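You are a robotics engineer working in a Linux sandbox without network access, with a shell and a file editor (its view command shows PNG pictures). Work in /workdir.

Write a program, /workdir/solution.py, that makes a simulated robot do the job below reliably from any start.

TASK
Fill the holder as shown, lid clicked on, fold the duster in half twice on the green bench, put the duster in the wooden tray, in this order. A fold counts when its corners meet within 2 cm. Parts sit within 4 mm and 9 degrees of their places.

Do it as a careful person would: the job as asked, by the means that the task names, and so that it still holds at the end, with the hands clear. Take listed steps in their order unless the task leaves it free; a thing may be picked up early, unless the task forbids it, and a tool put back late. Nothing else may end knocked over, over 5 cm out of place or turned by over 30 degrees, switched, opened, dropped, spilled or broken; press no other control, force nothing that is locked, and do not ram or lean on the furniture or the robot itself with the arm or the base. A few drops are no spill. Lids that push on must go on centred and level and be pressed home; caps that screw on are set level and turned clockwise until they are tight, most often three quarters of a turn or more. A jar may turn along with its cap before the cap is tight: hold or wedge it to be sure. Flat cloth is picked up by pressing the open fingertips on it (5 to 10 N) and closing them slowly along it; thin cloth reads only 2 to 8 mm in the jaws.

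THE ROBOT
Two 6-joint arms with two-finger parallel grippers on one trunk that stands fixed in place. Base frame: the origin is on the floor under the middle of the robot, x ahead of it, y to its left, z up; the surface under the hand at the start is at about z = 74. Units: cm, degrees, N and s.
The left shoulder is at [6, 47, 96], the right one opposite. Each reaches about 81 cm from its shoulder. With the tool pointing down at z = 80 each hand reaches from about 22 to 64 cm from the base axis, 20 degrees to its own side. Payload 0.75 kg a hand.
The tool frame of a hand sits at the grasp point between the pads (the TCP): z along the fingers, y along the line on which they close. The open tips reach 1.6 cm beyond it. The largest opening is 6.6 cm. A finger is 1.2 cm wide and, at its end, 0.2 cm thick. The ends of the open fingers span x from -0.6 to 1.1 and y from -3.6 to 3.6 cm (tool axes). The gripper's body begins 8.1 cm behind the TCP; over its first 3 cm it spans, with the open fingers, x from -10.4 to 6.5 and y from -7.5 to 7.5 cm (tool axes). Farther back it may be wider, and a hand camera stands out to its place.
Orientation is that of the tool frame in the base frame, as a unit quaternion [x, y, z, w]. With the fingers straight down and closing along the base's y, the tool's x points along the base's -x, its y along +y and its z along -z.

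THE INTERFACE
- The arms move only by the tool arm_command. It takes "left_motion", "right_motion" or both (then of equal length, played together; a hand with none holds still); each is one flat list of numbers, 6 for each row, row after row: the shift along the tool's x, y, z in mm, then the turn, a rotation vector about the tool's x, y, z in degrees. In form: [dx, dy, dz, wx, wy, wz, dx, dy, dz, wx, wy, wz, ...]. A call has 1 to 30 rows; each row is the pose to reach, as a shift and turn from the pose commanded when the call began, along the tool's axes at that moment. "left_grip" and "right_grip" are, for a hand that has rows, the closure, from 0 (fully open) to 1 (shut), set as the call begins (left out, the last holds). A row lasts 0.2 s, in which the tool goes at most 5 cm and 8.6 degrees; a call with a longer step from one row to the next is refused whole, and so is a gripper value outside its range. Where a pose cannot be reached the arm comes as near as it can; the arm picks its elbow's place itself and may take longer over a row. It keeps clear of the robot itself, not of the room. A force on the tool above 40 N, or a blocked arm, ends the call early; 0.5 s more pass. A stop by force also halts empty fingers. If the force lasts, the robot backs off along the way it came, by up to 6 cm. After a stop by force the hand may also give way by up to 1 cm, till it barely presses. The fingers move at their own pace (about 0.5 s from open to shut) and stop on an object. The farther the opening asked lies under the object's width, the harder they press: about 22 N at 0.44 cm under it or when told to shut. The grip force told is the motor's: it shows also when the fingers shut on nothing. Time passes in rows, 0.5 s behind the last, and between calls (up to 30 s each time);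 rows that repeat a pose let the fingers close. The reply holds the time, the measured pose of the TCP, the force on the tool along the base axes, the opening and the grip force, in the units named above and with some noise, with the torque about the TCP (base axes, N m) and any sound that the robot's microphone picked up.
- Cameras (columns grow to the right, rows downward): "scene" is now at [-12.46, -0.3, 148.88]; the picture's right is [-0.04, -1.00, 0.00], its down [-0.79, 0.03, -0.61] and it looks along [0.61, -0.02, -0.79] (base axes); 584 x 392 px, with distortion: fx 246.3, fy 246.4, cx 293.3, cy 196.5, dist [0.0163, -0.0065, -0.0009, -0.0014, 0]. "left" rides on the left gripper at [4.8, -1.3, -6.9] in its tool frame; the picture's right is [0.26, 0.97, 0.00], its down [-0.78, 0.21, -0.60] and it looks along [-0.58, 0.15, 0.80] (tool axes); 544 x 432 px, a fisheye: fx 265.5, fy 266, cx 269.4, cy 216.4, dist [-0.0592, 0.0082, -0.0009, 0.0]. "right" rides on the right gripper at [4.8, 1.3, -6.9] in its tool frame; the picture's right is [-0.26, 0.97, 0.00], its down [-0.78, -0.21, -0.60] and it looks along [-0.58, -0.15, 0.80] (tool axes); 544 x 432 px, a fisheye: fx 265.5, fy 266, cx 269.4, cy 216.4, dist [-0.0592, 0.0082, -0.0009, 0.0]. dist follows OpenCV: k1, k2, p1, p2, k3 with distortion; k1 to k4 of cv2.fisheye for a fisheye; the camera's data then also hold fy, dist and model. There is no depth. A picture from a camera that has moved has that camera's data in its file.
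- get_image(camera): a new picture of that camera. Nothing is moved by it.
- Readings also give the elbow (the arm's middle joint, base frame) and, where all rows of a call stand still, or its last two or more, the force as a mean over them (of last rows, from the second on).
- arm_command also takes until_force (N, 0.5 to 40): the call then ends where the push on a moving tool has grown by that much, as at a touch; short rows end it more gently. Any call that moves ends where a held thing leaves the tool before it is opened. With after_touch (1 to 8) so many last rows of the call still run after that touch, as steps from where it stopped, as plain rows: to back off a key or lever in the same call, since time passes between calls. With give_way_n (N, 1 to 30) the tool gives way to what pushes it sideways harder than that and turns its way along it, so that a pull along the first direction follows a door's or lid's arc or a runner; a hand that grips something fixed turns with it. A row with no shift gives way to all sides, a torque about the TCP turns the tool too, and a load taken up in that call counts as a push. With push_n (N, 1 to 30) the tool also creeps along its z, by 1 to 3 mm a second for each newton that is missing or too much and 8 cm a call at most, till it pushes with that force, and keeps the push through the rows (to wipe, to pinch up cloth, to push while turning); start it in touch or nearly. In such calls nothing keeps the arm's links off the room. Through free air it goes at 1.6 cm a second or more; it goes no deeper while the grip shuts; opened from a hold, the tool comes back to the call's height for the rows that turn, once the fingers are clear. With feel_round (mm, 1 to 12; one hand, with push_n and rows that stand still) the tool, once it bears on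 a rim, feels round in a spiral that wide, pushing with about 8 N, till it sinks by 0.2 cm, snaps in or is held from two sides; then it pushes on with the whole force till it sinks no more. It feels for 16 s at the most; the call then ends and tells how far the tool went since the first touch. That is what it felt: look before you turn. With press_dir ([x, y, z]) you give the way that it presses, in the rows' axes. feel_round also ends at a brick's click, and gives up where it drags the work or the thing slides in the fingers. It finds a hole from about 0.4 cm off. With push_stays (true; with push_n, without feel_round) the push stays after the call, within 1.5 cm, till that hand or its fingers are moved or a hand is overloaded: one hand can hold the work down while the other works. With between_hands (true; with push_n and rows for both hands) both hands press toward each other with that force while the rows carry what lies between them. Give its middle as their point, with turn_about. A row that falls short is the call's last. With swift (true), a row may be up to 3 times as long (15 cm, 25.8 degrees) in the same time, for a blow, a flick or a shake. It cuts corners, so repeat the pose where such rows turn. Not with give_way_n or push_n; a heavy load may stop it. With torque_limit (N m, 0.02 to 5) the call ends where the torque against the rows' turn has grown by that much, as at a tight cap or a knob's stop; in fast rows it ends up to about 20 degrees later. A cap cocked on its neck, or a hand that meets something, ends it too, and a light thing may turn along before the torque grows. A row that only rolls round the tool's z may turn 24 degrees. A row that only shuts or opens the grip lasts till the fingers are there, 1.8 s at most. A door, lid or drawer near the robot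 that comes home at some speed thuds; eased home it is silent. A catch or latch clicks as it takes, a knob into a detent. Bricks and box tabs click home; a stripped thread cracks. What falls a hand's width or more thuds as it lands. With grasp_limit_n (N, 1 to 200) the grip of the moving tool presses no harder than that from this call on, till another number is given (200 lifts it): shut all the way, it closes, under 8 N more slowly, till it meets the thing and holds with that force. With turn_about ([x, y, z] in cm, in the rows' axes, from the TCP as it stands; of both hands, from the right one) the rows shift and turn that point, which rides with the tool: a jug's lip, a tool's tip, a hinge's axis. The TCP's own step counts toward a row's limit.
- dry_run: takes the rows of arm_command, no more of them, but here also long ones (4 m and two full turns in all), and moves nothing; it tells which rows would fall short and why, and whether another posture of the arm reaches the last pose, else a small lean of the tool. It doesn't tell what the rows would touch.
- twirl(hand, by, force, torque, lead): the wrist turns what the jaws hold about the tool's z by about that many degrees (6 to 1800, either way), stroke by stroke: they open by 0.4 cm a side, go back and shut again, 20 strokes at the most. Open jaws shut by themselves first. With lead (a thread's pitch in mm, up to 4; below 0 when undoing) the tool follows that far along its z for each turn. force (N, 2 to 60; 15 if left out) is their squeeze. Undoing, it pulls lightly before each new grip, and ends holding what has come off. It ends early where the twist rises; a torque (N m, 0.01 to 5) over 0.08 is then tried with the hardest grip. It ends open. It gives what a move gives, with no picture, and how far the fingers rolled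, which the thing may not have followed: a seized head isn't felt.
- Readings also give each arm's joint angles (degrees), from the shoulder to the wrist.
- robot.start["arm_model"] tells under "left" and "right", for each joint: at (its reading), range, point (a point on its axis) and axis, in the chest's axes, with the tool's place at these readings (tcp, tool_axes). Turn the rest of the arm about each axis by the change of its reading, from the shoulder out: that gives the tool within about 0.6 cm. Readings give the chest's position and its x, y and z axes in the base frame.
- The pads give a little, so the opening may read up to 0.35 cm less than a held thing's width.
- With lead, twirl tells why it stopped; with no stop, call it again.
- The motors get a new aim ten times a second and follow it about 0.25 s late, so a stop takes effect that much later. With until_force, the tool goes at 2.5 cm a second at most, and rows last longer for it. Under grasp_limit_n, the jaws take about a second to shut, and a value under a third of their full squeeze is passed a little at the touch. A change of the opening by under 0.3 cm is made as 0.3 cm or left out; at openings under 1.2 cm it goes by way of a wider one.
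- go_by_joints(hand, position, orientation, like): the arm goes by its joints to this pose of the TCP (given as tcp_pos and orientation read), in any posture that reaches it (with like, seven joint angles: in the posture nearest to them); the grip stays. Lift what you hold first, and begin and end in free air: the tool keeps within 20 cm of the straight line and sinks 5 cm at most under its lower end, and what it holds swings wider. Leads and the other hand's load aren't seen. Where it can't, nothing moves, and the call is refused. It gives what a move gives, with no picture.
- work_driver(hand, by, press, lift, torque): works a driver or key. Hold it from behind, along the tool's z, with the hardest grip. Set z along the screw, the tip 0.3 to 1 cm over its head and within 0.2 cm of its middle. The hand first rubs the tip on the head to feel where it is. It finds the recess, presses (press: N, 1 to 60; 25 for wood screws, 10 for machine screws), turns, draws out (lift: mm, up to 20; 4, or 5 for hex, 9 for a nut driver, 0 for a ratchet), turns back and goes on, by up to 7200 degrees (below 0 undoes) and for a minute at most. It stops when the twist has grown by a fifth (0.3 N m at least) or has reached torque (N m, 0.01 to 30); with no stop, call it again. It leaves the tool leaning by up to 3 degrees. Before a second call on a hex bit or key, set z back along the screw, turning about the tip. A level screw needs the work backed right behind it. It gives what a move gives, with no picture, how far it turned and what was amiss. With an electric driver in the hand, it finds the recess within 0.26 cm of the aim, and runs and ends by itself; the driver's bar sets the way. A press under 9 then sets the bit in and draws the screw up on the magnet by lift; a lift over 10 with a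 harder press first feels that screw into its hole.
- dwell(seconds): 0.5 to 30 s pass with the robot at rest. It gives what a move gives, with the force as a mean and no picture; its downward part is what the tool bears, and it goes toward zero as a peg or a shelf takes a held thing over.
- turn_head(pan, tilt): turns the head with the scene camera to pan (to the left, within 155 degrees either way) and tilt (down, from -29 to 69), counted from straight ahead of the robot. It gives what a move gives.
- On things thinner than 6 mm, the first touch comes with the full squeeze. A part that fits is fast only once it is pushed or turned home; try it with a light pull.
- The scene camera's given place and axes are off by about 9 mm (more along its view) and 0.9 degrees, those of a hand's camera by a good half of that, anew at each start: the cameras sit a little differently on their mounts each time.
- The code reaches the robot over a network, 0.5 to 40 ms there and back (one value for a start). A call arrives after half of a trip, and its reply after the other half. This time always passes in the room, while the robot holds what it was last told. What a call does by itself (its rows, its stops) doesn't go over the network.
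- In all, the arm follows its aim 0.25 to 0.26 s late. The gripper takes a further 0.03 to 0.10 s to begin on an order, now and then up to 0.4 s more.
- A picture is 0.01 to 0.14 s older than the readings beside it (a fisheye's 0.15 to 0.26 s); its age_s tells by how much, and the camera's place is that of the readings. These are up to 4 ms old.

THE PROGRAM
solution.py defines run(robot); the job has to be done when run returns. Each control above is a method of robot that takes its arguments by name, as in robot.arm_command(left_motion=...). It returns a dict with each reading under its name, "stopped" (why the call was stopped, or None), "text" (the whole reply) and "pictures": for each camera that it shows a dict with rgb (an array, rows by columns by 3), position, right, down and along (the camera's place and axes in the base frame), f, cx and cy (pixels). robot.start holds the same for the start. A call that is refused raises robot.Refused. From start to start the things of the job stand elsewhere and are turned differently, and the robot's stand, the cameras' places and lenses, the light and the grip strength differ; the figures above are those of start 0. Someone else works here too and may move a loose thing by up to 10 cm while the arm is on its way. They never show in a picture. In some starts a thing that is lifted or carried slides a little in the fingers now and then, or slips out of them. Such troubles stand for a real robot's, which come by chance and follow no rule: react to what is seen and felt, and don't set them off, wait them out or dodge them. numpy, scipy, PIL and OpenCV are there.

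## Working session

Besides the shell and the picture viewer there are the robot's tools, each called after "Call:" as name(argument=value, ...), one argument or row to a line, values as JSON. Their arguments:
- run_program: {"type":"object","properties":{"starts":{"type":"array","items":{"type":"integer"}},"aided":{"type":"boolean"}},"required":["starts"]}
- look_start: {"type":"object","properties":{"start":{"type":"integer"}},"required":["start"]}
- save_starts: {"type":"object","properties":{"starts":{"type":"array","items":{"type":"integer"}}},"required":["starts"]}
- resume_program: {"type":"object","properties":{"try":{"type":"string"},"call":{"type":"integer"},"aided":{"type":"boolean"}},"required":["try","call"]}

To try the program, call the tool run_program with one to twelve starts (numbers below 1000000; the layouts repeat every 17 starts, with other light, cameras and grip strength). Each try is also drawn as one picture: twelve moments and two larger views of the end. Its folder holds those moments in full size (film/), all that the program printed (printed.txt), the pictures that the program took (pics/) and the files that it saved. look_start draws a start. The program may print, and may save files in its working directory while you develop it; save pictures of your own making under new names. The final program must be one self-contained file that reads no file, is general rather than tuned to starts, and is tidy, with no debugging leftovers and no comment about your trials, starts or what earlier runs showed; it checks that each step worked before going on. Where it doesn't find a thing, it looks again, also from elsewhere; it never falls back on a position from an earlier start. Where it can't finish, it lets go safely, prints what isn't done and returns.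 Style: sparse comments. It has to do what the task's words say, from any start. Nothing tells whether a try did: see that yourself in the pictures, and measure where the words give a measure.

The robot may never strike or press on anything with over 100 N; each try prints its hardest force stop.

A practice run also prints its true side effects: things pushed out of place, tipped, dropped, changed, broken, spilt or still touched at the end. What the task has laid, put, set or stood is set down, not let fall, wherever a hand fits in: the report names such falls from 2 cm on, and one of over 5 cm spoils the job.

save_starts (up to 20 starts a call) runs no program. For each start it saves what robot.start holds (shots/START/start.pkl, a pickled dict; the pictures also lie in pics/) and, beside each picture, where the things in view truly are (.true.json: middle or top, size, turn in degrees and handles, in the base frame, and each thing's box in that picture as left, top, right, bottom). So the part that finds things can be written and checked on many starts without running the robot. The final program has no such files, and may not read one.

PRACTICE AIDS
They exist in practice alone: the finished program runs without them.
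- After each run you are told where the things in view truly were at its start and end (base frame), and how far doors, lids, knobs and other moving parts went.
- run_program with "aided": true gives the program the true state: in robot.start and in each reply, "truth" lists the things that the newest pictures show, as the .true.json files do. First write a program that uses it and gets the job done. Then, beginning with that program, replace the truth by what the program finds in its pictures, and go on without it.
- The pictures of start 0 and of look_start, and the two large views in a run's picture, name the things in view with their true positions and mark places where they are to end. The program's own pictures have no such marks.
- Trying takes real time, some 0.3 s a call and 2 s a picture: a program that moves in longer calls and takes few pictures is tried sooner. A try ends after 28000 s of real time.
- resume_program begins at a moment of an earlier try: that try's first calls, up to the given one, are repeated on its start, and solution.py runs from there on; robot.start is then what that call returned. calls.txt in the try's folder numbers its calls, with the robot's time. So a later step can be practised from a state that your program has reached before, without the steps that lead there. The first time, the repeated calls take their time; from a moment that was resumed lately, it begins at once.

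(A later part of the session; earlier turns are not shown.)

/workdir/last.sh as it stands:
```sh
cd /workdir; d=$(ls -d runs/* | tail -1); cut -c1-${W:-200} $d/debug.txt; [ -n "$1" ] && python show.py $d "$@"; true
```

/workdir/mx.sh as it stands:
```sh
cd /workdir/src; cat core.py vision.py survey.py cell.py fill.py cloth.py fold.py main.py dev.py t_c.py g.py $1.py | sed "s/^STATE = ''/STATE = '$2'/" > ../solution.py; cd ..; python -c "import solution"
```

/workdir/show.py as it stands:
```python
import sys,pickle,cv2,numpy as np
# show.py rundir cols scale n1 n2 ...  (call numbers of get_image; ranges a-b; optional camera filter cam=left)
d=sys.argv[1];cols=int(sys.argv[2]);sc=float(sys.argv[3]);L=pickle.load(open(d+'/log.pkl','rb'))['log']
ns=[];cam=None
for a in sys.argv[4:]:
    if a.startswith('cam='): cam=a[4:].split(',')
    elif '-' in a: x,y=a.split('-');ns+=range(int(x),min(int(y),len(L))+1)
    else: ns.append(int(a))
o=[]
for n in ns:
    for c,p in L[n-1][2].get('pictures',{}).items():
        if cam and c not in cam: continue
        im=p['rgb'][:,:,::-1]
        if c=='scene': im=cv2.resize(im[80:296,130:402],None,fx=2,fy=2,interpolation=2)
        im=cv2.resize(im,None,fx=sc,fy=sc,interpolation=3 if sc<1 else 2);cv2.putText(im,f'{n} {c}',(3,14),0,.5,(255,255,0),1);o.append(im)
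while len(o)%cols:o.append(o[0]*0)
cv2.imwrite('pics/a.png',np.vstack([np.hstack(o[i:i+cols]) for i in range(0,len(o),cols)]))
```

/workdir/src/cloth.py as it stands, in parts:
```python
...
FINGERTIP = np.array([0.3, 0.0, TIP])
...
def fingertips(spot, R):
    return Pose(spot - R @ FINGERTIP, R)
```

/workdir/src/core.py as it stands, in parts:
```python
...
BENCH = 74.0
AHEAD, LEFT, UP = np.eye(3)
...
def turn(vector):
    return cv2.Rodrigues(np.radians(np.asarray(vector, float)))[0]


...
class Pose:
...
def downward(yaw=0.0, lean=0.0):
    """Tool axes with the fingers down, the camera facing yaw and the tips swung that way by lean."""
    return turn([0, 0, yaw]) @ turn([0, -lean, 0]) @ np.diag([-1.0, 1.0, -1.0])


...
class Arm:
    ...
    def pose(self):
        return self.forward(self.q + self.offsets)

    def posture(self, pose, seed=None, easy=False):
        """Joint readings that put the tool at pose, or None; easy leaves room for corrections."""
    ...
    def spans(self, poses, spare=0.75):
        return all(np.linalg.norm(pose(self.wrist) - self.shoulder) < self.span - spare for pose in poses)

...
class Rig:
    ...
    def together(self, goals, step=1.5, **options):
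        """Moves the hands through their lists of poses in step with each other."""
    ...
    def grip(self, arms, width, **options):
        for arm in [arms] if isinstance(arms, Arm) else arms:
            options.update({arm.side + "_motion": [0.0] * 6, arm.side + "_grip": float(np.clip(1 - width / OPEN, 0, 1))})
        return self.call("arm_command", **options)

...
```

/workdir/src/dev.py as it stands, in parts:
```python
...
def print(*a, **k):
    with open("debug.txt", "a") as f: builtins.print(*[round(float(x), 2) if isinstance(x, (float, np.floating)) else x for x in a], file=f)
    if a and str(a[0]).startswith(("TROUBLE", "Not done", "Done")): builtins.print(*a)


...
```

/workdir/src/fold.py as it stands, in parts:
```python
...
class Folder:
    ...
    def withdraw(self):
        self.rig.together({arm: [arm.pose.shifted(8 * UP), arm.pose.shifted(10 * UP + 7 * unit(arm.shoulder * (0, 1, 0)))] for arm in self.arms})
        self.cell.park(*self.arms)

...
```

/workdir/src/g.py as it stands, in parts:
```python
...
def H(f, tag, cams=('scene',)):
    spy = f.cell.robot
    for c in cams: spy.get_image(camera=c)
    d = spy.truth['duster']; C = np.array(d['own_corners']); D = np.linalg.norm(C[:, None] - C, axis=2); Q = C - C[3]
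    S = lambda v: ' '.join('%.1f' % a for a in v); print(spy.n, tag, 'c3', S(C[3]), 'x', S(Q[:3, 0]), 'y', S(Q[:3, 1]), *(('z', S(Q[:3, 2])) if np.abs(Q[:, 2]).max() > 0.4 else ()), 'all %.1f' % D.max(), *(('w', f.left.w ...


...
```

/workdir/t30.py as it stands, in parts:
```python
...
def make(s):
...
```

```bash
cd /workdir && cat src/fill.py src/t_c.py
```

```text
# ---------------------------------------------------------------- filling the holder

FLOOR = 1.0
LID_SEAT = 3.2
CONTACT = np.array([0.3, 0.0, TIP - 0.4])
# How high above its foot each part is gripped, and the opening that this reads.
GRIPS = {"tin": (3.1, 5.1), "lid": (0.8, 5.6), "bottle": (4.8, 3.5), "brush": (7.3, 2.15),
         "pale stick": (5.4, 1.5), "dark stick": (5.4, 1.5)}
LEANS = [0] + [sign * angle for angle in (12, 22, 30, 38, 45, 52, 60, 70, 90) for sign in (1, -1)]
OVERVIEW = [(-8, 0, 26, 0, -20), (-10, 12, 22, -20, -10), (-20, 0, 20, 0, 0), (-10, -12, 22, 20, -10)]


def opening(part, releasing=False):
    return min(OPEN, GRIPS[part.name][1] + (0.7 if releasing and part.symmetry else 1.8))


def grasp(part, pose, axes):
    """The tool pose that grips the part at pose, with the tool's axes given in the part's frame."""
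    raised = max(0.0, 1.05 - part.radius) if is_lying(pose) else 0.0
    return (pose @ Pose(GRIPS[part.name][0] * UP - axes @ CONTACT, axes)).shifted(raised * UP)


def backed_off(part, tool, share=1.0):
    """The tool drawn back from its grip till it is clear of the part."""
    return tool.shifted(-share * (part.height - GRIPS[part.name][0] + 2.5) * tool.R[:, 2])


def holding(part, pose, rise):
    """The tool pose that holds the part at rise above pose."""
    return pose.shifted(rise * UP) @ part.held.inverse()


class Filler:
    def __init__(self, cell):
        self.cell, self.rig, self.arm = cell, cell.rig, cell.rig.left
        self.tin, self.lid = cell.parts[:2]
        self.loose = list(cell.parts)
        self.views = []

    def seat(self, part, holder, entering=False):
        """The part's place; a stick enters tipped a little, which keeps the fingers off the brush."""
        if part is self.lid:
            return holder @ self.cell.holder.pose.inverse() @ self.tin.pose.shifted(LID_SEAT * UP)
        x, y, _ = Holder.sockets[part.name]
        return holder @ Pose([x, y, FLOOR], turn([3.0 if entering and part.symmetry else 0, 0, 0]))

    # ------------------------------------------------------------ planning

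    def best_axes(self, part, pose, width, lean, liked):
        """The room left and the tool's axes in the part's frame, for the best grip at pose with this lean."""
        points, choices = hand_points(width), [(-9, -9, 0)]
        beneath = self.tin if part is self.lid and self.tin not in self.loose and pose.p[2] > BENCH + 3 else None
        for yaw in range(0, 360, 90 if part.symmetry else 10):
            tool = grasp(part, pose, downward(yaw, lean))
            clear = backed_off(part, tool)
            if abs(tool.R[2, 1]) > (0.25 if part.symmetry else 0.09) or tool.R[2, 2] > -0.3:
                continue
            if all(self.arm.posture(step, easy=True) is not None for step in (tool, tool.shifted(4 * UP), clear.at_height(HEADROOM))):
                way = [tool, tool.shifted(3.5 * UP)] + line(tool, clear, 1.3) + line(clear, clear.at_height(HEADROOM), 2.0)
                room = min(self.cell.clearance(way, points, part, beneath), 4 * (tool(points)[:, 2].min() - BENCH) + 0.3)
                choices.append((min(room, 1.2) - abs(wrap(heading(tool.R[:, 1]) - 90 - liked)) / 300, room, yaw))
        _, room, yaw = max(choices)
        return room, downward(yaw, lean)

    def plan(self, part, start, goal):
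        """The tool's axes for the grip and the part's spin at the goal, leaning no more than need be."""
        best, choice = 0.1, None
        for lean in LEANS:
            room, taking = self.best_axes(part, start, opening(part), lean, 40)
            if room > best:
                spare, leaving = self.best_axes(part, goal, opening(part, True), lean, heading(self.cell.holder.pose.R[:, 1]))
                if min(room, spare + 0.4) > best:
                    best, choice = min(room, spare + 0.4), (taking, Pose(R=leaving @ taking.T))
                    print("  plan", lean, spare, room, heading(-(start.R @ taking)[:, 0]), heading(-leaving[:, 0]))
            if best > 0.55:
                break
        return choice

    def free_spots(self, part):
        """Places on the bare bench, well inside the arm's reach, the roomiest first."""
        spots = lattice((26, 60), self.cell.holder.pose.p[1] + np.array([-20, 25]), [BENCH], 2.0)
        spots = spots[np.abs(np.linalg.norm((spots - self.arm.shoulder)[:, :2], axis=1) - 43) < 9]
        around = spots[:, None] + 5 * ring(12)[0]
        green = np.max([sample(view.likeness("green"), view.project(around)) for view in self.views], 0).mean(1)
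        room = np.min([body.depth_outside(body.pose.inverse()(spots + UP)) for body in self.cell.bodies(part)], 0)
        merit = np.minimum(room, 14) - 30 * (1 - green)
        for _ in range(3):
            if merit.max() > 3:
                spot = spots[merit.argmax()]
                merit[np.linalg.norm(spots - spot, axis=1) < 8] = 0
                yield spot

    def staging(self, part, seat):
        """A pose on the bench that the part can be brought to, and seated from, and the plan to bring it there."""
        spots = list(self.free_spots(part))
        goals = [Pose(spot) for spot in spots]
        if is_lying(part.pose):
            goals += [lying(part, spot, heading(self.arm.shoulder - spot) + yaw) for yaw in (0, 45, -45, 90, -90) for spot in spots]
        for goal in goals:
            plan = self.plan(part, part.pose, goal)
            if plan and (any(self.plan(part, goal, Pose(spot)) for spot in spots) if is_lying(goal) else self.plan(part, goal, seat)):
                return goal, plan
        raise Setback(f"there is no room for the hand at the {part.name}")

    # ------------------------------------------------------------ seeing

    def find_parts(self, views):
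        self.views = views
        for part in self.loose:
            part.pose = None
        for part in self.loose:
            self.cell.locate(part, views)

    def overview(self):
        return [self.cell.vantage(self.arm, self.cell.holder.pose.p + row[:3], *row[3:]) for row in OVERVIEW]

    def holder_in(self, view):
        """Where the holder is as this view has it."""
        cell, known = self.cell, self.cell.holder.pose
        fit = Fit(cell.holder, [view], known, [0.3] * 6, (6, 4, 2.5, 2), cell.bodies(cell.holder, cell.leaflet),
                  known.inverse()(view.pose.p))
        return fit.pose if fit.support > 0.5 else known

    def measure(self, part):
        """Takes a picture, and from it how the part lies in the fingers if that has changed."""
        view = self.cell.look(self.arm)
        known, grip = view.tool @ part.held, part.held.inverse()(CONTACT)
        support = Fit(part, [view], known, [1e-3] * 6, (2,)).support
        if support < 0.75 * part.support:
            spread = [0.3] * 3 + [5] * 3
            fit = best_fit(Fit(part, [view], known, spread, reaches, pivot=grip) for reaches in ((8, 5, 3, 2, 2), (4, 3, 2, 2)))
            print("    refit", support, fit.support, fit.expected)
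            if fit.support > max(support + 0.15, 0.5) or part.support > 1:
                part.held, part.support = view.tool.inverse() @ fit.pose, fit.support
        part.pose = view.tool @ part.held
        print("  measure %.2f" % support, "held", part.held.p, (part.pose.R[:2, 2] * 57.3), DEV(self, part))
        return view

    def sits(self, part, views):
        """Whether the views show the part in its place; if so, that is taken as its pose."""
        cell = self.cell
        seat = self.seat(part, self.holder_in(views[0]) if len(views) == 1 else cell.holder.pose)
        spread = [0.3, 0.3, 0.5, 3, 3, 4 if part.symmetry else 0.01]
        others = cell.bodies(part, cell.leaflet)
        fit = best_fit(Fit(part, views, seat, spread, reaches, others) for reaches in ((8, 5, 3, 2, 2), (3, 2, 2)))
        miss = fit.pose.p - seat.p
        print("  seated", part.name, fit.support, miss, fit.pose.R[:2, 2] * 57.3, DEV(self, part))
        if fit.support < 0.45 or np.abs(miss).max() > 0.6 or fit.pose.R[2, 2] < 0.99:
            return False
        part.pose = self.seat(part, cell.holder.pose).shifted(np.clip(miss, -0.12, 0.12) * (1, 1, 0))
        return True

    # ------------------------------------------------------------ handling

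    def check_hold(self, part, reply=None):
        part.last_seen = (self.arm.pose @ part.held).p
        if abs(self.arm.width - GRIPS[part.name][1]) > 0.35 or reply and reply["stopped"]:
            raise Setback(f"the {part.name} is not held as it should be")

    def let_go(self, part):
        arm = self.arm
        self.rig.grip(arm, max(opening(part, True), min(arm.width + 0.7, OPEN)))
        for goal in (backed_off(part, arm.pose), arm.pose.shifted(6 * UP + 2 * unit(arm.shoulder - arm.pose.p))):
            if arm.posture(goal, arm.q) is not None:
                return self.rig.go(arm, goal, step=1.5)

    def pick(self, part, axes, wary):
        cell, arm, rig = self.cell, self.arm, self.rig
        rig.grip(arm, opening(part))
        cell.travel(arm, backed_off(part, grasp(part, part.pose, axes)).at_height(HEADROOM))
        for share in (0.85, 0.0, 0.0):
            view = cell.look(arm)
            others = [other for other in self.loose if other is not part and other.pose]
            part.pose = cell.refine(part, [view], part.pose)[1]
            if part.pose is None or wary and cell.missing(others, view):
                raise Setback("the parts no longer stand where they stood")
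            goal = backed_off(part, grasp(part, part.pose, axes), share)
            if rig.go(arm, goal, within=0.15, step=1.5, until_force=12)["stopped"]:
                raise Setback(f"the hand met something on its way to the {part.name}")
        rig.grip(arm, 0, grasp_limit_n=20)
        part.held, part.support = arm.pose.inverse() @ part.pose, np.inf
        print("  width", arm.width, "held", part.held.p)
        self.check_hold(part)
        self.check_hold(part, rig.go(arm, arm.pose.shifted(1.5 * UP), step=1.0))
        self.measure(part)

    def lower(self, part, pose):
        """Lowers the part toward pose till it touches, and tells how far above it that is."""
        # The lid is only laid on here; it is pressed home with the fingertips.
        rise = 0.2 if part is self.lid and pose.p[2] > BENCH + 3 else -0.4
        self.rig.go(self.arm, holding(part, pose, rise), step=0.15, until_force=6)
        self.check_hold(part)
        return (self.arm.pose @ part.held).p[2] - pose.p[2]

    def set_down(self, part, pose):
        self.check_hold(part, self.cell.travel(self.arm, holding(part, pose, 2.0), part, 0))
        self.measure(part)
        self.check_hold(part, self.rig.go(self.arm, holding(part, pose, 1.0), within=0.2))
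        self.lower(part, pose)
        self.let_go(part)

    def insert(self, part, spin):
        cell, arm, rig = self.cell, self.arm, self.rig
        depth = self.tin.height - LID_SEAT if part is self.lid else Holder.height - FLOOR

        def see_seat():
            return self.seat(part, self.holder_in(self.measure(part)), True) @ spin

        self.check_hold(part, cell.travel(arm, holding(part, self.seat(part, cell.holder.pose, True) @ spin, depth + 2.0), part, 0))
        for attempt in range(4):
            seat = see_seat()
            for tries in range(8):
                self.check_hold(part, rig.go(arm, holding(part, seat, depth + 0.45)))
                seat = see_seat()
                miss = part.pose.p - seat.p
                print("    off", miss)
                if np.hypot(*miss[:2]) < 0.1 + 0.015 * tries and miss[2] < depth + 0.75:
                    break
            if self.lower(part, seat) > 0.45:
                rig.push(arm, 6, 5, feel_round=4)
                print("  felt", (arm.pose @ part.held).p - seat.p, arm.force)
            if see_seat().p[2] + 0.45 > part.pose.p[2]:
                return self.let_go(part)
            rig.go(arm, arm.pose.shifted(1.2 * UP))
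        raise Setback(f"the {part.name} does not go in")

    def press_lid(self):
        arm, rig = self.arm, self.rig
        R = arm.pose.R
        touch = Pose(self.lid.pose.p + self.lid.height * UP - R @ (CONTACT[0], 0, TIP), R)
        rig.grip(arm, 0)
        rig.go(arm, touch.shifted(1.2 * UP), within=0.2)
        early, rig.heard = rig.heard, ""
        rig.go(arm, touch.shifted(-0.6 * UP), step=0.15, until_force=6)
        for force in (14, 22, 30):
            rig.push(arm, force, 10)
            print("  pushed", force, arm.force, arm.pose.p - touch.p, DEV(self, self.lid))
            if "snap" in rig.heard:
                break
        rig.go(arm, touch.shifted(3.0 * UP), step=1.0)
        if "snap" not in early + rig.heard:
            raise Setback("the lid has not clicked on")

    def install(self, part, wary):
        if part.pose is None:
            raise Setback(f"the {part.name} is not to be seen")
        seat = self.seat(part, self.cell.holder.pose, True)
        plan = None if is_lying(part.pose) else self.plan(part, part.pose, seat)
        if not plan:
            goal, (axes, spin) = self.staging(part, seat)
            print("  staging", goal.p, goal.R[:, 2])
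            self.pick(part, axes, wary)
            self.set_down(part, goal @ spin)
            raise Setback(f"the {part.name} has to be taken anew")
        self.pick(part, plan[0], wary)
        self.rig.heard = ""
        self.insert(part, plan[1])
        if not self.sits(part, [self.cell.look(self.arm)]):
            raise Setback(f"the {part.name} is not in its place")
        if part is self.lid:
            self.press_lid()

    def fill(self, views):
        cell, arm = self.cell, self.arm
        self.find_parts(views)
        setbacks = 0
        while self.loose:
            part = self.loose[0]
            print(part.name, "#", cell.robot.n)
            try:
                self.install(part, setbacks == 0)
                self.loose.remove(part)
                setbacks = 0
            except Setback as setback:
                print("  SETBACK", setback, "#", cell.robot.n, arm.width)
                setbacks += 1
                if setbacks > 7:
                    raise
                if arm.pose.p[2] < HEADROOM - 1:
                    self.let_go(part)
                self.rig.grip(arm, OPEN)
                part.pose = None
                self.find_parts(self.overview())
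        views = self.overview()
        for part in cell.parts:
            self.sits(part, views)


class Lab:
    def __init__(self, robot):
        self.spy = Spy(robot); self.cell = load_state(self.spy); self.rig = self.cell.rig; self.L, self.R = self.rig.arms

    def snap(self, tag, cams=('scene',)):
        for c in cams: self.spy.get_image(camera=c)
        d = self.spy.truth['duster']; C = np.array(d['own_corners'])
        print(self.spy.n, tag, str(C.tolist()).replace(', 74.1]', ']'), d['top_z'], d['lies_open'], 'w', self.L.width, self.R.width)
        return C

    def outline(self):
        o = Outline(self.cell.look(), self.cell.parts); print(self.spy.n, 'outline', o.corners[:, :2].round(1).tolist(), o.area); self.snap('true', ())
        return o

    def reach(self, arm, spots, yaw):
        for lean in (0, 10, 20, 30, 40, 50):
            for s in (1, -1):
                R = downward(yaw, s * lean)
                if all(arm.posture(fingertips(p, R), easy=True) is not None for p in spots): return R
        raise Trouble("no reach")

    def bear(self, arm, spot, R, force):
        rig = self.rig
        g = fingertips(np.array([spot[0], spot[1], BENCH]), R)
        rig.go(arm, g.shifted(1.2 * UP), within=0.2)
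        goal, trim, extra = g.shifted(0.2 * UP), np.zeros(6), 1.0
        for i in range(6):
            q = arm.posture(goal, arm.q)
            pose, axes, pts = arm.chain(q)
            lever = np.cross(axes, pose.p - pts) @ -UP
            load = lever * force / STIFFNESS + DEAD_BAND * np.clip(lever / 8, -1, 1)
            lifted = arm.posture(goal.shifted(0.3 * UP), q) - DEAD_BAND * np.clip(lever / 8, -1, 1)
            rig.aim(arm, [lifted + trim] * (2 if i else 0) + [q + load * extra * s + trim for s in (0.5, 0.8, 1, 1, 1)])
            tilt = np.degrees(np.arcsin(arm.pose.R[2, 1] - R[2, 1]))
            print('   bear', arm.pose.p - g.p, 'tilt', tilt, 'F', arm.force, 'trim', trim[3:5])
            if arm.force[2] > 0.6 * force and arm.force[2] < 1.6 * force and abs(tilt) < 0.2: break
            goal = goal.at_height(arm.pose.p[2])
            if arm.force[2] < 0.6 * force: extra += 0.2
            if arm.force[2] > 1.6 * force: extra -= 0.2
            gain = np.cross(axes, R[:, 1])[:, 2] * (0, 0, 0, 1, 1, 0)
            trim -= 0.8 * tilt * gain / (gain @ gain)
        return g

    def pinch(self, grips, opening=4.5, force=7, tag='', limit=30):
        rig = self.rig
        for arm, spot, R in grips:
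            g = fingertips(np.array([spot[0], spot[1], BENCH]), R)
            rig.grip(arm, opening)
            self.cell.travel(arm, g.shifted(3 * UP), floor=0 if arm.pose.p[2] < 82 else 84)
            self.bear(arm, spot, R, force)
        arms = [g[0] for g in grips]
        self.snap('borne', [a.side for a in arms])
        rig.call('arm_command', grasp_limit_n=limit, **{a.side + '_motion': [0.] * 6 for a in arms}, **{a.side + '_grip': 1.0 for a in arms})
        for arm in arms: print(' shut', arm.pose(FINGERTIP), arm.force, arm.width, 'tilt', np.degrees(np.arcsin(arm.pose.R[2, 1])))
        self.snap('pinched' + tag, [a.side for a in arms])
        return all(arm.width > 0.1 for arm in arms)

    def move(self, goals, step=1.5, **o):
        """goals: {arm: [poses]}"""
        paths = {a: [] for a in goals}; last = {a: a.pose for a in goals}
        for i in range(len(next(iter(goals.values())))):
            n = max(len(line(last[a], goals[a][i], step)) for a in goals)
            for a in goals:
                paths[a] += [last[a].toward(goals[a][i], (k + 1) / n) for k in range(n)]; last[a] = goals[a][i]
        return self.rig.play({a: a.joint_path(p) for a, p in paths.items()}, **o)


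def run(robot):
    lab = Lab(robot)
    try:
        exp(lab, lab.L, lab.R, lab.rig)
    except Trouble as e:
        print("TROUBLE", e)
    finally:
        lab.spy.save()
```

```bash
cd /workdir && cat t30.py && for d in runs/062_*; do echo == $d; grep -E "pinched|hanging|edge|ramp|released|band|plan " $d/debug.txt | cut -c1-170; done
```

```text
import pickle,numpy as np,json,glob,time,sys
import solution
from solution import *
from builtins import print
solution.print=lambda *a,**k:None
class Fake:
    def __init__(s,st): s.start=st
def make(s):
    st=pickle.load(open(f'shots/{s}/start.pkl','rb'))
    T=json.load(open(glob.glob(f'shots/{s}/pics/*scene*.true.json')[0])); T=T.get('things',T) if isinstance(T,dict) else T
    D={t['name']:t for t in T}; c=Cell(Fake(st)); b=[t['top'] for t in T if t['name']=='green bench'][0]
    v=View(st['pictures']['scene'])
    c.holder.pose=standing(b[0]-10,b[1]+34)
    t=D['wooden tray']; c.tray.pose=standing(*(t.get('centre') or t['top'])[:2],t['yaw'])
    for p in c.parts:
        x,y,_=Holder.sockets.get(p.name,Holder.sockets['tin']); p.pose=c.holder.pose@Pose([x,y,1 if p.name!='lid' else 4.2])
    f=Folder(c); f.view=v; f.side=34.3; edge=c.holder.pose.p[0]-31; f.brink=max(edge,21.75)
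    def is_free(frame,xs,ys):
        spots=frame(lattice(xs,ys,[0.],1.)); return spots[:,0].min()>edge+0.3 and c.clearance([Pose(1.5*UP)],spots)>0.8
    f.is_free=is_free
    C=np.array(D['duster']['own_corners']); C[:,2]=74
    return f,c,C
if __name__=='__main__':
  for s in ([int(a) for a in sys.argv[1:]] or range(17)):
    f,c,C=make(s); t0=time.time()
    try:
        sh,l,h=f.plan_first(C); half=17.15; t1=time.time()
        e,l2,h2=f.plan_second(*(l([[dx,half,0],[dx,-half,0]]) for dx in (0.5,half)))
        q=8.57; fr,tool=f.plan_tow(l2@Pose(q*AHEAD),e*LEFT*(q-2)+q*AHEAD)
        print(s,c.holder.pose.p[:2],'shift',sh[:2],'land',l.p[:2],DESC(h),'| horn',e,l2.p[:2],DESC(h2),'tow',DESC({0:tool}),round(heading(fr[-1].R[:,0])),'%.0fs'%(t1-t0))
    except Trouble as e: print(s,c.holder.pose.p[:2],e,'%.0fs'%(time.time()-t0))
== runs/062_start12
plan [0. 0. 0.] [29.5 -5.5 74. ] [(-93, 0), (87, 0)]
58 pinched [[25.1,17.4],[24.4,-17.0],[54.3,-18.3],[54.8,16.1]] top 75.7 w 0.19 0.19 pairs 29.9 all 46.1
61 hanging [[20.9,12.7,76.4],[21.4,-21.6,76.8],[22.1,-22.2,76.8],[21.5,12.0,76.8]] top 93.6 w 0.19 0.19 pairs 1.0 all 34.9
plan [(-4, 15), (-4, 0)] 21.75
  band [0.43 0.01] [0.92 1.34]
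90 pinched c3 28.7 10.4 74.1 x -0.6 -0.6 -0.2 y 0.6 -29.9 -30.3 all 30.9 w 0.24 0.7
98 hanging c3 20.9 3.1 76.7 x 0.8 -0.8 -0.8 y 0.4 0.0 0.0 z 0.0 0.6 -0.1 all 1.8 w 0.24 0.16
100 ramp4 c3 28.1 2.5 74.1 x 1.0 -0.3 -0.9 y 1.1 0.8 0.8 all 1.9
102 ramp1.5 c3 28.4 2.3 74.1 x 0.9 -0.4 -0.9 y 1.1 0.5 0.5 all 1.9
107 released c3 28.4 2.3 74.1 x 0.9 -0.4 -0.9 y 1.2 0.6 0.5 all 1.9
== runs/062_start14
plan [0. 0. 0.] [29.5 -4.  74. ] [(-91, 0), (89, 0)]
56 pinched [[31.7,14.8],[31.5,-19.6],[61.4,-20.3],[61.6,14.1]] top 75.7 w 0.68 0.27 pairs 29.9 all 46.0
60 hanging [[21.7,14.3,76.3],[20.5,-20.0,77.0],[21.4,-20.9,77.0],[21.9,13.5,76.5]] top 93.7 w 0.19 0.25 pairs 1.3 all 35.2
plan [(0, 15), (0, 0)] 24.0
  band [0.29 0.1 ] [1.31 1.6 ]
84 pinched c3 28.2 11.7 74.1 x -0.2 0.8 0.8 y 0.7 -29.9 -30.4 all 31.1 w 0.38 0.84
92 hanging c3 21.9 2.7 76.9 x -0.1 -2.1 -1.5 y 0.8 0.3 -0.2 z 0.2 0.7 -0.1 all 2.2 w 0.32 0.19
94 edge4 c3 28.2 1.3 74.1 x 0.4 0.0 -0.5 y 1.1 2.1 1.7 all 2.1
96 edge1.5 c3 28.4 1.3 74.1 x 0.3 -0.1 -0.5 y 1.2 2.0 1.7 all 2.0
98 hanging c3 21.5 1.7 77.3 x 0.0 -1.5 0.0 y 1.4 1.1 0.8 z 0.3 0.7 -0.1 all 2.0 w 0.32 0.17
101 ramp4 c3 29.6 1.1 74.1 x 0.7 -0.9 -1.3 y 1.5 1.9 1.6 all 2.1
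103 ramp1.5 c3 29.8 1.1 74.1 x 0.7 -0.9 -1.3 y 1.5 1.8 1.5 all 2.0
108 released c3 29.8 1.1 74.1 x 0.7 -0.9 -1.3 y 1.5 1.9 1.6 all 2.1
== runs/062_start4
plan [0. 0. 0.] [29.5 -5.5 74. ] [(-92, 0), (88, 0)]
57 pinched [[28.9,12.5],[27.5,-21.8],[57.6,-23.5],[58.6,10.8]] top 75.7 w 0.22 0.19 pairs 30.1 all 46.0
61 hanging [[21.2,12.7,76.6],[21.3,-21.6,76.7],[21.8,-22.3,76.9],[21.3,12.0,77.0]] top 93.6 w 0.22 0.19 pairs 0.9 all 35.0
plan [(-1, 15), (-1, 0)] 24.25
  band [0.31 0.06] [1.04 1.38]
89 pinched c3 28.7 10.0 74.1 x -0.5 -0.4 -0.2 y 0.6 -29.9 -30.2 all 30.8 w 0.27 0.7
97 hanging c3 22.9 2.6 76.4 x 0.9 -2.9 -3.0 y 0.3 -1.0 -0.1 all 4.0 w 0.27 0.22
99 edge4 c3 27.8 1.5 74.1 x 1.5 -0.5 -0.3 y 0.9 0.5 1.3 all 2.0
101 edge1.5 c3 27.9 1.4 74.1 x 1.4 -0.5 -0.4 y 1.0 0.2 1.1 all 2.1
103 hanging c3 20.7 2.4 76.9 x 0.5 -1.2 -1.2 y 0.0 -0.9 0.1 all 1.9 w 0.27 0.22
106 ramp4 c3 29.6 2.8 74.1 x 0.8 -1.2 -1.2 y 0.3 -0.6 0.3 all 2.2
108 ramp1.5 c3 29.7 2.5 74.1 x 0.8 -1.1 -1.1 y 0.5 -1.1 -0.2 all 2.5
113 released c3 29.7 2.6 74.1 x 0.8 -1.1 -1.1 y 0.4 -1.1 -0.2 all 2.4
== runs/062_start7
plan [0. 0. 0.] [29.5 -5.5 74. ] [(-97, 10), (83, 0)]
60 pinched [[32.3,6.8],[28.5,-27.4],[58.0,-31.3],[61.9,2.8]] top 75.7 w 0.2 0.2 pairs 29.9 all 46.0
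64 hanging [[20.7,12.7,77.1],[21.1,-21.6,76.9],[21.6,-22.1,76.9],[20.8,11.8,77.5]] top 93.8 w 0.2 0.2 pairs 1.0 all 34.8
plan [(3, 15), (3, 0)] 24.25
  band [0.19 0.19] [1.17 1.44]
92 pinched c3 28.6 10.2 74.1 x 0.4 -0.1 -0.1 y 0.5 -30.5 -30.5 all 31.0 w 0.33 0.8
100 hanging c3 22.3 3.0 77.1 x 0.8 -2.1 -2.2 y -0.8 0.3 1.4 all 3.7 w 0.23 0.15
102 edge4 c3 28.7 2.9 74.1 x 0.1 -0.6 0.2 y 0.1 1.1 2.5 all 2.5
104 edge1.5 c3 28.9 2.8 74.1 x 0.1 -0.7 0.0 y 0.0 1.0 2.5 all 2.5
106 hanging c3 20.3 2.8 77.8 x 0.2 -0.9 -1.0 y -0.5 0.5 1.6 all 2.4 w 0.23 0.15
109 ramp4 c3 29.9 2.5 74.1 x 0.4 -0.9 -0.5 y 0.2 1.7 2.9 all 2.9
111 ramp1.5 c3 30.2 2.7 74.1 x 0.3 -0.5 -0.1 y 0.1 1.8 3.0 all 3.0
116 released c3 30.2 2.7 74.1 x 0.3 -0.7 -0.2 y 0.1 1.9 3.0 all 3.0
== runs/062_start8
plan [0. 0. 0.] [29.5 -5.5 74. ] [(-91, 0), (89, 0)]
57 pinched [[32.9,13.5],[31.8,-20.9],[61.8,-22.3],[62.4,12.0]] top 75.7 w 0.2 0.26 pairs 30.0 all 46.0
61 hanging [[20.9,12.3,76.9],[20.5,-22.0,77.2],[21.3,-22.7,77.2],[21.0,11.4,77.4]] top 94.1 w 0.2 0.23 pairs 1.1 all 35.0
plan [(-4, 15), (-4, 0)] 24.25
  band [0.33 0.01] [1.11 1.35]
89 pinched c3 29.0 9.9 74.1 x -0.3 -1.1 -1.2 y 0.8 -30.0 -29.9 all 30.8 w 0.23 0.73
97 hanging c3 22.2 0.5 76.7 x 0.1 -1.9 -1.6 y 0.6 -1.0 -1.4 all 2.6 w 0.2 0.2
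99 edge4 c3 28.8 0.5 74.2 x 0.2 -0.9 -0.9 y -0.8 1.3 0.9 all 2.4
101 edge1.5 c3 28.9 0.5 74.1 x 0.2 -1.1 -1.0 y -0.8 1.1 0.8 all 2.3
103 hanging c3 19.0 0.5 77.4 x 2.2 0.0 0.2 y 0.1 -0.7 -1.3 all 2.4 w 0.2 0.2
106 ramp4 c3 29.5 0.6 74.1 x 1.4 -0.8 -0.6 y 0.0 -0.2 -0.8 all 2.2
108 ramp1.5 c3 30.1 0.9 74.1 x 1.0 -1.0 -0.8 y -0.2 -0.2 -0.8 all 2.0
113 released c3 30.1 1.0 74.1 x 1.1 -1.0 -0.8 y -0.2 -0.2 -0.9 all 2.1
== runs/062_start9
plan [0. 0. 0.] [29.5 -5.5 74. ] [(-85, 0), (95, 0)]
54 pinched [[27.7,13.4],[30.2,-20.9],[59.9,-19.5],[57.5,14.8]] top 75.7 w 0.29 0.22 pairs 29.8 all 46.0
58 hanging [[21.1,12.9,76.8],[20.9,-21.4,76.8],[21.5,-22.1,77.0],[21.2,11.8,77.1]] top 93.8 w 0.2 0.22 pairs 1.1 all 35.0
plan [(-1, 15), (-1, 0)] 24.0
  band [0.28 0.04] [0.98 1.3 ]
88 pinched c3 29.0 10.1 74.1 x -0.2 -0.3 0.0 y 0.8 -29.9 -30.2 all 31.0 w 0.2 0.79
96 hanging c3 21.8 3.3 76.9 x 0.1 -2.1 -1.3 y 0.5 -0.4 0.1 z 0.0 0.5 -0.2 all 2.4 w 0.2 0.18
98 edge4 c3 29.1 2.6 74.2 x 0.3 -0.6 -0.3 y 0.8 0.2 1.0 all 1.1
100 edge1.5 c3 29.3 2.3 74.2 x 0.3 -0.6 -0.4 y 0.8 0.0 0.8 all 1.2
102 hanging c3 20.9 2.9 77.5 x 0.3 -1.5 -1.1 y 0.5 -0.6 -0.1 z 0.0 0.4 -0.1 all 2.1 w 0.2 0.18
105 ramp4 c3 30.0 2.6 74.1 x 0.9 -1.0 -1.2 y 1.0 0.0 0.7 all 2.1
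107 ramp1.5 c3 30.3 2.2 74.1 x 0.8 -1.0 -1.2 y 1.1 -0.3 0.4 all 2.3
112 released c3 30.3 2.3 74.1 x 0.8 -1.0 -1.2 y 1.0 -0.2 0.4 all 2.2
```

```bash
cd /workdir && for s in 4 7 8 9 12 14; do cp runs/062_start$s/f1.pkl states/h$s.pkl; done; cat > t48.py <<'E'
from t30 import *
f,c,C=make(4)
L,R=f.arms
print(R.limits)
for arm,y,yaw in ((R,-13,90),(L,3,-90)):
  for hd in (0,-20,-45,180):
    for x in (30,36,42,47):
        row=[]
        for lean in (0,15,25):
            best=-99
            for t in range(-30,91,5):
                fr=Pose([x,y,78],turn([0,0,hd if hd!=180 else 0])@turn([0,t if hd!=180 else -t,0]))
                tool=fr@fingertips(np.zeros(3),downward(yaw,lean))
                if arm.spans([tool]) and arm.posture(tool) is not None: best=t
            row.append(best)
        print(arm.side,hd,x,row)
E
python t48.py
```

```text
[[-175.  175.]
 [-104.   70.]
 [   2.  178.]
 [-175.  175.]
 [-105.  126.]
 [-175.  175.]]
right 0 30 [65, 75, 85]
right 0 36 [50, 60, 70]
right 0 42 [35, 45, 50]
right 0 47 [20, 30, 35]
right -20 30 [80, 90, 90]
right -20 36 [65, 80, 85]
right -20 42 [45, 60, 70]
right -20 47 [30, 45, 55]
right -45 30 [90, 90, 90]
right -45 36 [85, 90, 90]
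right -45 42 [70, 85, 90]
right -45 47 [55, 75, 85]
right 180 30 [90, 90, 90]
right 180 36 [90, 90, 90]
right 180 42 [90, 90, 90]
right 180 47 [90, 90, 90]
left 0 30 [40, 55, 65]
left 0 36 [25, 40, 50]
left 0 42 [10, 25, 35]
left 0 47 [-5, 10, 20]
left -20 30 [30, 40, 50]
left -20 36 [20, 30, 35]
left -20 42 [5, 15, 20]
left -20 47 [-5, 5, 5]
left -45 30 [25, 30, 30]
left -45 36 [15, 20, 20]
left -45 42 [5, 5, 5]
left -45 47 [-5, -5, -5]
left 180 30 [90, 90, 90]
left 180 36 [90, 90, 90]
left 180 42 [90, 90, 90]
left 180 47 [90, 90, 90]
```

```bash
cd /workdir && cat >> src/g.py <<'E'


class Tilt:
    def __init__(self, lab):
        self.lab = lab; self.f = f = Folder(lab.cell); f.side = 34.3
        self.arms = lab.L, lab.R
        tips = [a.pose(FINGERTIP) for a in self.arms]
        self.y = np.mean(tips, 0)[1]; self.half = np.linalg.norm(tips[0] - tips[1]) / 2
        self.R = [a.pose.R for a in self.arms]
        self.E = lab.cell.holder.pose.p[0] - 31

    def poses(self, x, z, tl=0, tr=0, dy=0, yaw=0, roll=0):
        fr = Pose([x, self.y + dy, BENCH + z], turn([0, 0, yaw]) @ turn([roll, 0, 0]))
        return [fr @ fingertips(np.array([0, s * self.half, 0]), turn([0, t, 0]) @ R) for s, t, R in zip((1, -1), (tl, tr), self.R)]

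    def to(self, *pts, tag=None, cams=('scene',)):
        P = [self.poses(*p) for p in pts]
        self.lab.rig.together({a: [p[i] for p in P] for i, a in enumerate(self.arms)})
        if tag: H(self.f, tag, cams)

    def edge(self, X, tl=0, tr=0, h=4):
        x0 = self.E - 2.5
        self.to((x0, 18, 0, 0), *[(x0 + (X - x0) * t, 10.15 - (10.15 - h) * t ** 1.8, tl * min(1, 0.3 + t * 1.5), tr * min(1, 0.3 + t * 1.5)) for t in np.linspace(0, 1, 5)], tag='edge %d %d' % (tl, tr))

    def ramp(self, X, tl=0, tr=0, h=4, x0=26):
        self.to((x0, 19, 0, 0), *[(x0 + (X - x0) * t, 16 - (16 - h) * t ** 1.8, tl * min(1, 0.3 + t * 1.5), tr * min(1, 0.3 + t * 1.5)) for t in np.linspace(0, 1, 5)], tag='ramp %d %d' % (tl, tr))

    def lift(self, X):
        self.to((X - 2, 10), (X - 8, 19), (21.5, 19), tag='hanging')
E
cat > src/e29.py <<'E'


def exp(lab, L, R, rig):
    t = Tilt(lab); H(t.f, 'hanging')
    t.to((24, 19, 0, 45), tag='R45')
    t.to((24, 19, 30, 45), tag='L30 R45')
    t.to((21.5, 19), tag='hanging')
    t.edge(41, 0, 35); t.lift(41)
    t.edge(41, 25, 35); t.lift(41)
    t.ramp(41, 0, 35); t.lift(41)
    t.ramp(41, 25, 35)
    rig.grip(t.arms, 3.3); H(t.f, 'open')
    rig.together({a: [a.pose @ Pose(-5 * UP)] for a in t.arms}); t.f.withdraw(); H(t.f, 'released')
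E
sh mx.sh e29 h9; ls runs/062_start9 | head
```

```text
calls.txt
debug.txt
f1.pkl
f2.pkl
filled.pkl
film
film.png
log.pkl
pics
printed.txt
```

Call:
resume_program(
  try="062_start9",
  call=96,
  aided=true,
)

```text
start 9: the program ran to its end; ended at 254 s after 23 calls; force stops 0; side effects: duster is still touched; picture: runs/063_start9/film.png
truly, at the start (base frame, cm): polish tin middle [40.1, 29.4, 76.1], turned 36.0 degrees; lemon oil bottle middle [41.5, 17.8, 78.7], turned 180.0 degrees; round wax brush middle [41.0, 39.8, 79.6], turned -85.0 degrees; pale filler stick middle [32.5, 30.5, 77.1], turned -55.0 degrees; dark filler stick middle [47.7, 43.1, 77.1], turned 42.0 degrees; red lid middle [41.7, 47.8, 74.6], turned 80.0 degrees; duster middle [44.3, -3.4, 74.0], its own corners [[25.5, 13.2, 74.1], [28.0, -21.1, 74.1], [62.2, -19.3, 74.1], [59.7, 15.0, 74.1]], 100% lying open; green bench top [65.0, -3.0, 74.0], turned -90.0 degrees; wooden tray top [55.9, -44.2, 74.5], turned -75.0 degrees
truly, at the end (base frame, cm): polish tin middle [40.1, 29.4, 76.1], turned 36.0 degrees; lemon oil bottle middle [41.5, 17.8, 78.7], turned 180.0 degrees; round wax brush middle [41.0, 39.8, 79.6], turned -85.0 degrees; pale filler stick middle [32.5, 30.5, 77.1], turned -55.0 degrees; dark filler stick middle [47.7, 43.1, 77.1], turned 42.0 degrees; red lid middle [41.7, 47.8, 74.6], turned 80.0 degrees; duster middle [35.0, -4.8, 74.9], its own corners [[28.1, 3.5, 74.1], [25.8, 2.2, 74.1], [26.1, 3.5, 74.1], [27.6, 2.8, 74.1]], 27% lying open; wooden tray middle [55.9, -44.2, 75.5], turned -75.0 degrees
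TROUBLE the right hand can't reach [ 44.6 -12.8  83.4]
```

```bash
cd /workdir && sh last.sh
```

```text
1 hanging c3 21.9 3.3 76.9 x 0.1 -2.1 -1.4 y 0.5 -0.4 0.1 z 0.0 0.5 -0.2 all 2.4 w 0.2 0.18
3 R45 c3 24.2 3.5 77.5 x 0.0 -2.8 -2.4 y 0.6 -1.7 -0.5 z 0.0 0.4 -0.1 all 3.6
5 L30 R45 c3 23.8 3.5 77.5 x 0.0 -2.6 -2.7 y 0.6 -1.3 -0.1 z 0.0 1.0 0.5 all 3.4
7 hanging c3 22.3 3.2 77.5 x 0.0 -2.4 -2.3 y 0.3 -1.0 0.3 all 2.7 w 0.2 0.18
9 edge 0 35 c3 27.6 3.8 74.2 x 0.4 -0.7 -0.3 y 0.8 -0.7 0.9 all 1.9
11 hanging c3 20.6 3.0 77.2 x 0.3 -1.5 -1.5 y 0.4 -1.1 0.4 all 2.3 w 0.2 0.18
13 edge 25 35 c3 27.1 3.4 74.2 x 0.2 -0.1 0.0 y 0.4 -0.9 0.4 all 1.4
15 hanging c3 20.7 3.3 77.4 x 0.4 -1.7 -1.8 y 0.4 -1.1 0.3 all 2.6 w 0.2 0.18
17 ramp 0 35 c3 27.9 2.8 74.1 x 0.9 -1.9 -1.7 y 1.0 -0.8 0.8 all 3.3
19 hanging c3 21.4 3.3 77.4 x 0.3 -1.7 -1.8 y 0.1 -1.3 0.3 all 2.4 w 0.2 0.18
21 ramp 25 35 c3 27.6 2.8 74.1 x 0.6 -1.6 -1.5 y 0.6 -0.7 0.7 all 2.6
23 open c3 27.6 2.8 74.1 x 0.5 -1.8 -1.5 y 0.7 -0.6 0.7 all 2.6
TROUBLE the right hand can't reach [ 44.6 -12.8  83.4]
```

```bash
cd /workdir && cat show.py && for s in 7 8 9; do ls runs/062_start$s/pics | grep -v json | tail -18 | tr '\n' ' '; echo; grep -E "ends|bear" runs/062_start$s/debug.txt | tail -4; done
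```

```text
import sys,pickle,cv2,numpy as np
# show.py rundir cols scale n1 n2 ...  (call numbers of get_image; ranges a-b; optional camera filter cam=left)
d=sys.argv[1];cols=int(sys.argv[2]);sc=float(sys.argv[3]);L=pickle.load(open(d+'/log.pkl','rb'))['log']
ns=[];cam=None
for a in sys.argv[4:]:
    if a.startswith('cam='): cam=a[4:].split(',')
    elif '-' in a: x,y=a.split('-');ns+=range(int(x),min(int(y),len(L))+1)
    else: ns.append(int(a))
o=[]
for n in ns:
    for c,p in L[n-1][2].get('pictures',{}).items():
        if cam and c not in cam: continue
        im=p['rgb'][:,:,::-1]
        if c=='scene': im=cv2.resize(im[80:296,130:402],None,fx=2,fy=2,interpolation=2)
        im=cv2.resize(im,None,fx=sc,fy=sc,interpolation=3 if sc<1 else 2);cv2.putText(im,f'{n} {c}',(3,14),0,.5,(255,255,0),1);o.append(im)
while len(o)%cols:o.append(o[0]*0)
cv2.imwrite('pics/a.png',np.vstack([np.hstack(o[i:i+cols]) for i in range(0,len(o),cols)]))
092_scene.png 099_left.png 100_right.png 111_left.png 112_right.png 115_left.png 116_right.png 118_left.png 119_right.png 122_left.png 123_right.png 124_scene.png 126_scene.png 128_scene.png 130_scene.png 133_scene.png 135_scene.png 141_scene.png 
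  left ends [ 31.88 -22.13  30.15  12.42] 34.59 rim [28.08 -5.  ]
  right ends [ 39.17  12.6   40.91 -22.13] 34.77 rim [45.25 -4.5 ]
   bear 0 [-0.24  0.04  0.03] tilt 0.07 F [-0.03 -1.07  4.4 ]
   bear 0 [-0.09 -0.15  0.07] tilt -0.18 F [-0.36 -0.5   8.29]
087_scene.png 093_left.png 094_right.png 106_left.png 107_right.png 109_left.png 110_right.png 113_left.png 114_right.png 117_left.png 118_right.png 119_scene.png 121_scene.png 123_scene.png 125_scene.png 128_scene.png 130_scene.png 136_scene.png 
  left ends [ 29.84 -22.03  32.36  12.66] 34.78 rim [28.5 -4.5]
  right ends [ 41.1   11.62  38.66 -22.04] 33.75 rim [45.63 -5.62]
   bear 0 [-0.11  0.03  0.16] tilt -0.11 F [ 0.03 -0.85  4.99]
   bear 0 [-0.02 -0.2   0.  ] tilt 0.04 F [-0.62 -0.67  6.57]
083_scene.png 090_left.png 091_right.png 105_left.png 106_right.png 109_left.png 110_right.png 112_left.png 113_right.png 116_left.png 117_right.png 118_scene.png 120_scene.png 122_scene.png 124_scene.png 127_scene.png 129_scene.png 135_scene.png 
  left ends [ 30.76 -22.48  31.5   12.62] 35.11 rim [28.45 -4.88]
  right ends [ 40.74  12.01  40.02 -22.11] 34.13 rim [45.63 -5.16]
   bear 1 [0.09 0.08 0.2 ] tilt -0.07 F [-0.07  0.15  5.97]
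   bear 0 [-0.04 -0.03  0.21] tilt -0.02 F [-1.04 -0.51  8.47]
```

```bash
cd /workdir && python - <<'E'
import cv2,numpy as np
rows=[]
for s,ns in ((7,['112_right','116_right','119_right','123_right','122_left']),(8,['107_right','110_right','114_right','118_right','117_left']),(9,['106_right','110_right','113_right','117_right','116_left'])):
    rows.append(np.hstack([cv2.resize(cv2.imread(f'runs/062_start{s}/pics/{n}.png'),None,fx=.7,fy=.7,interpolation=3) for n in ns]))
cv2.imwrite('pics/a.png',np.vstack(rows))
E
```

```text
(no output)
```

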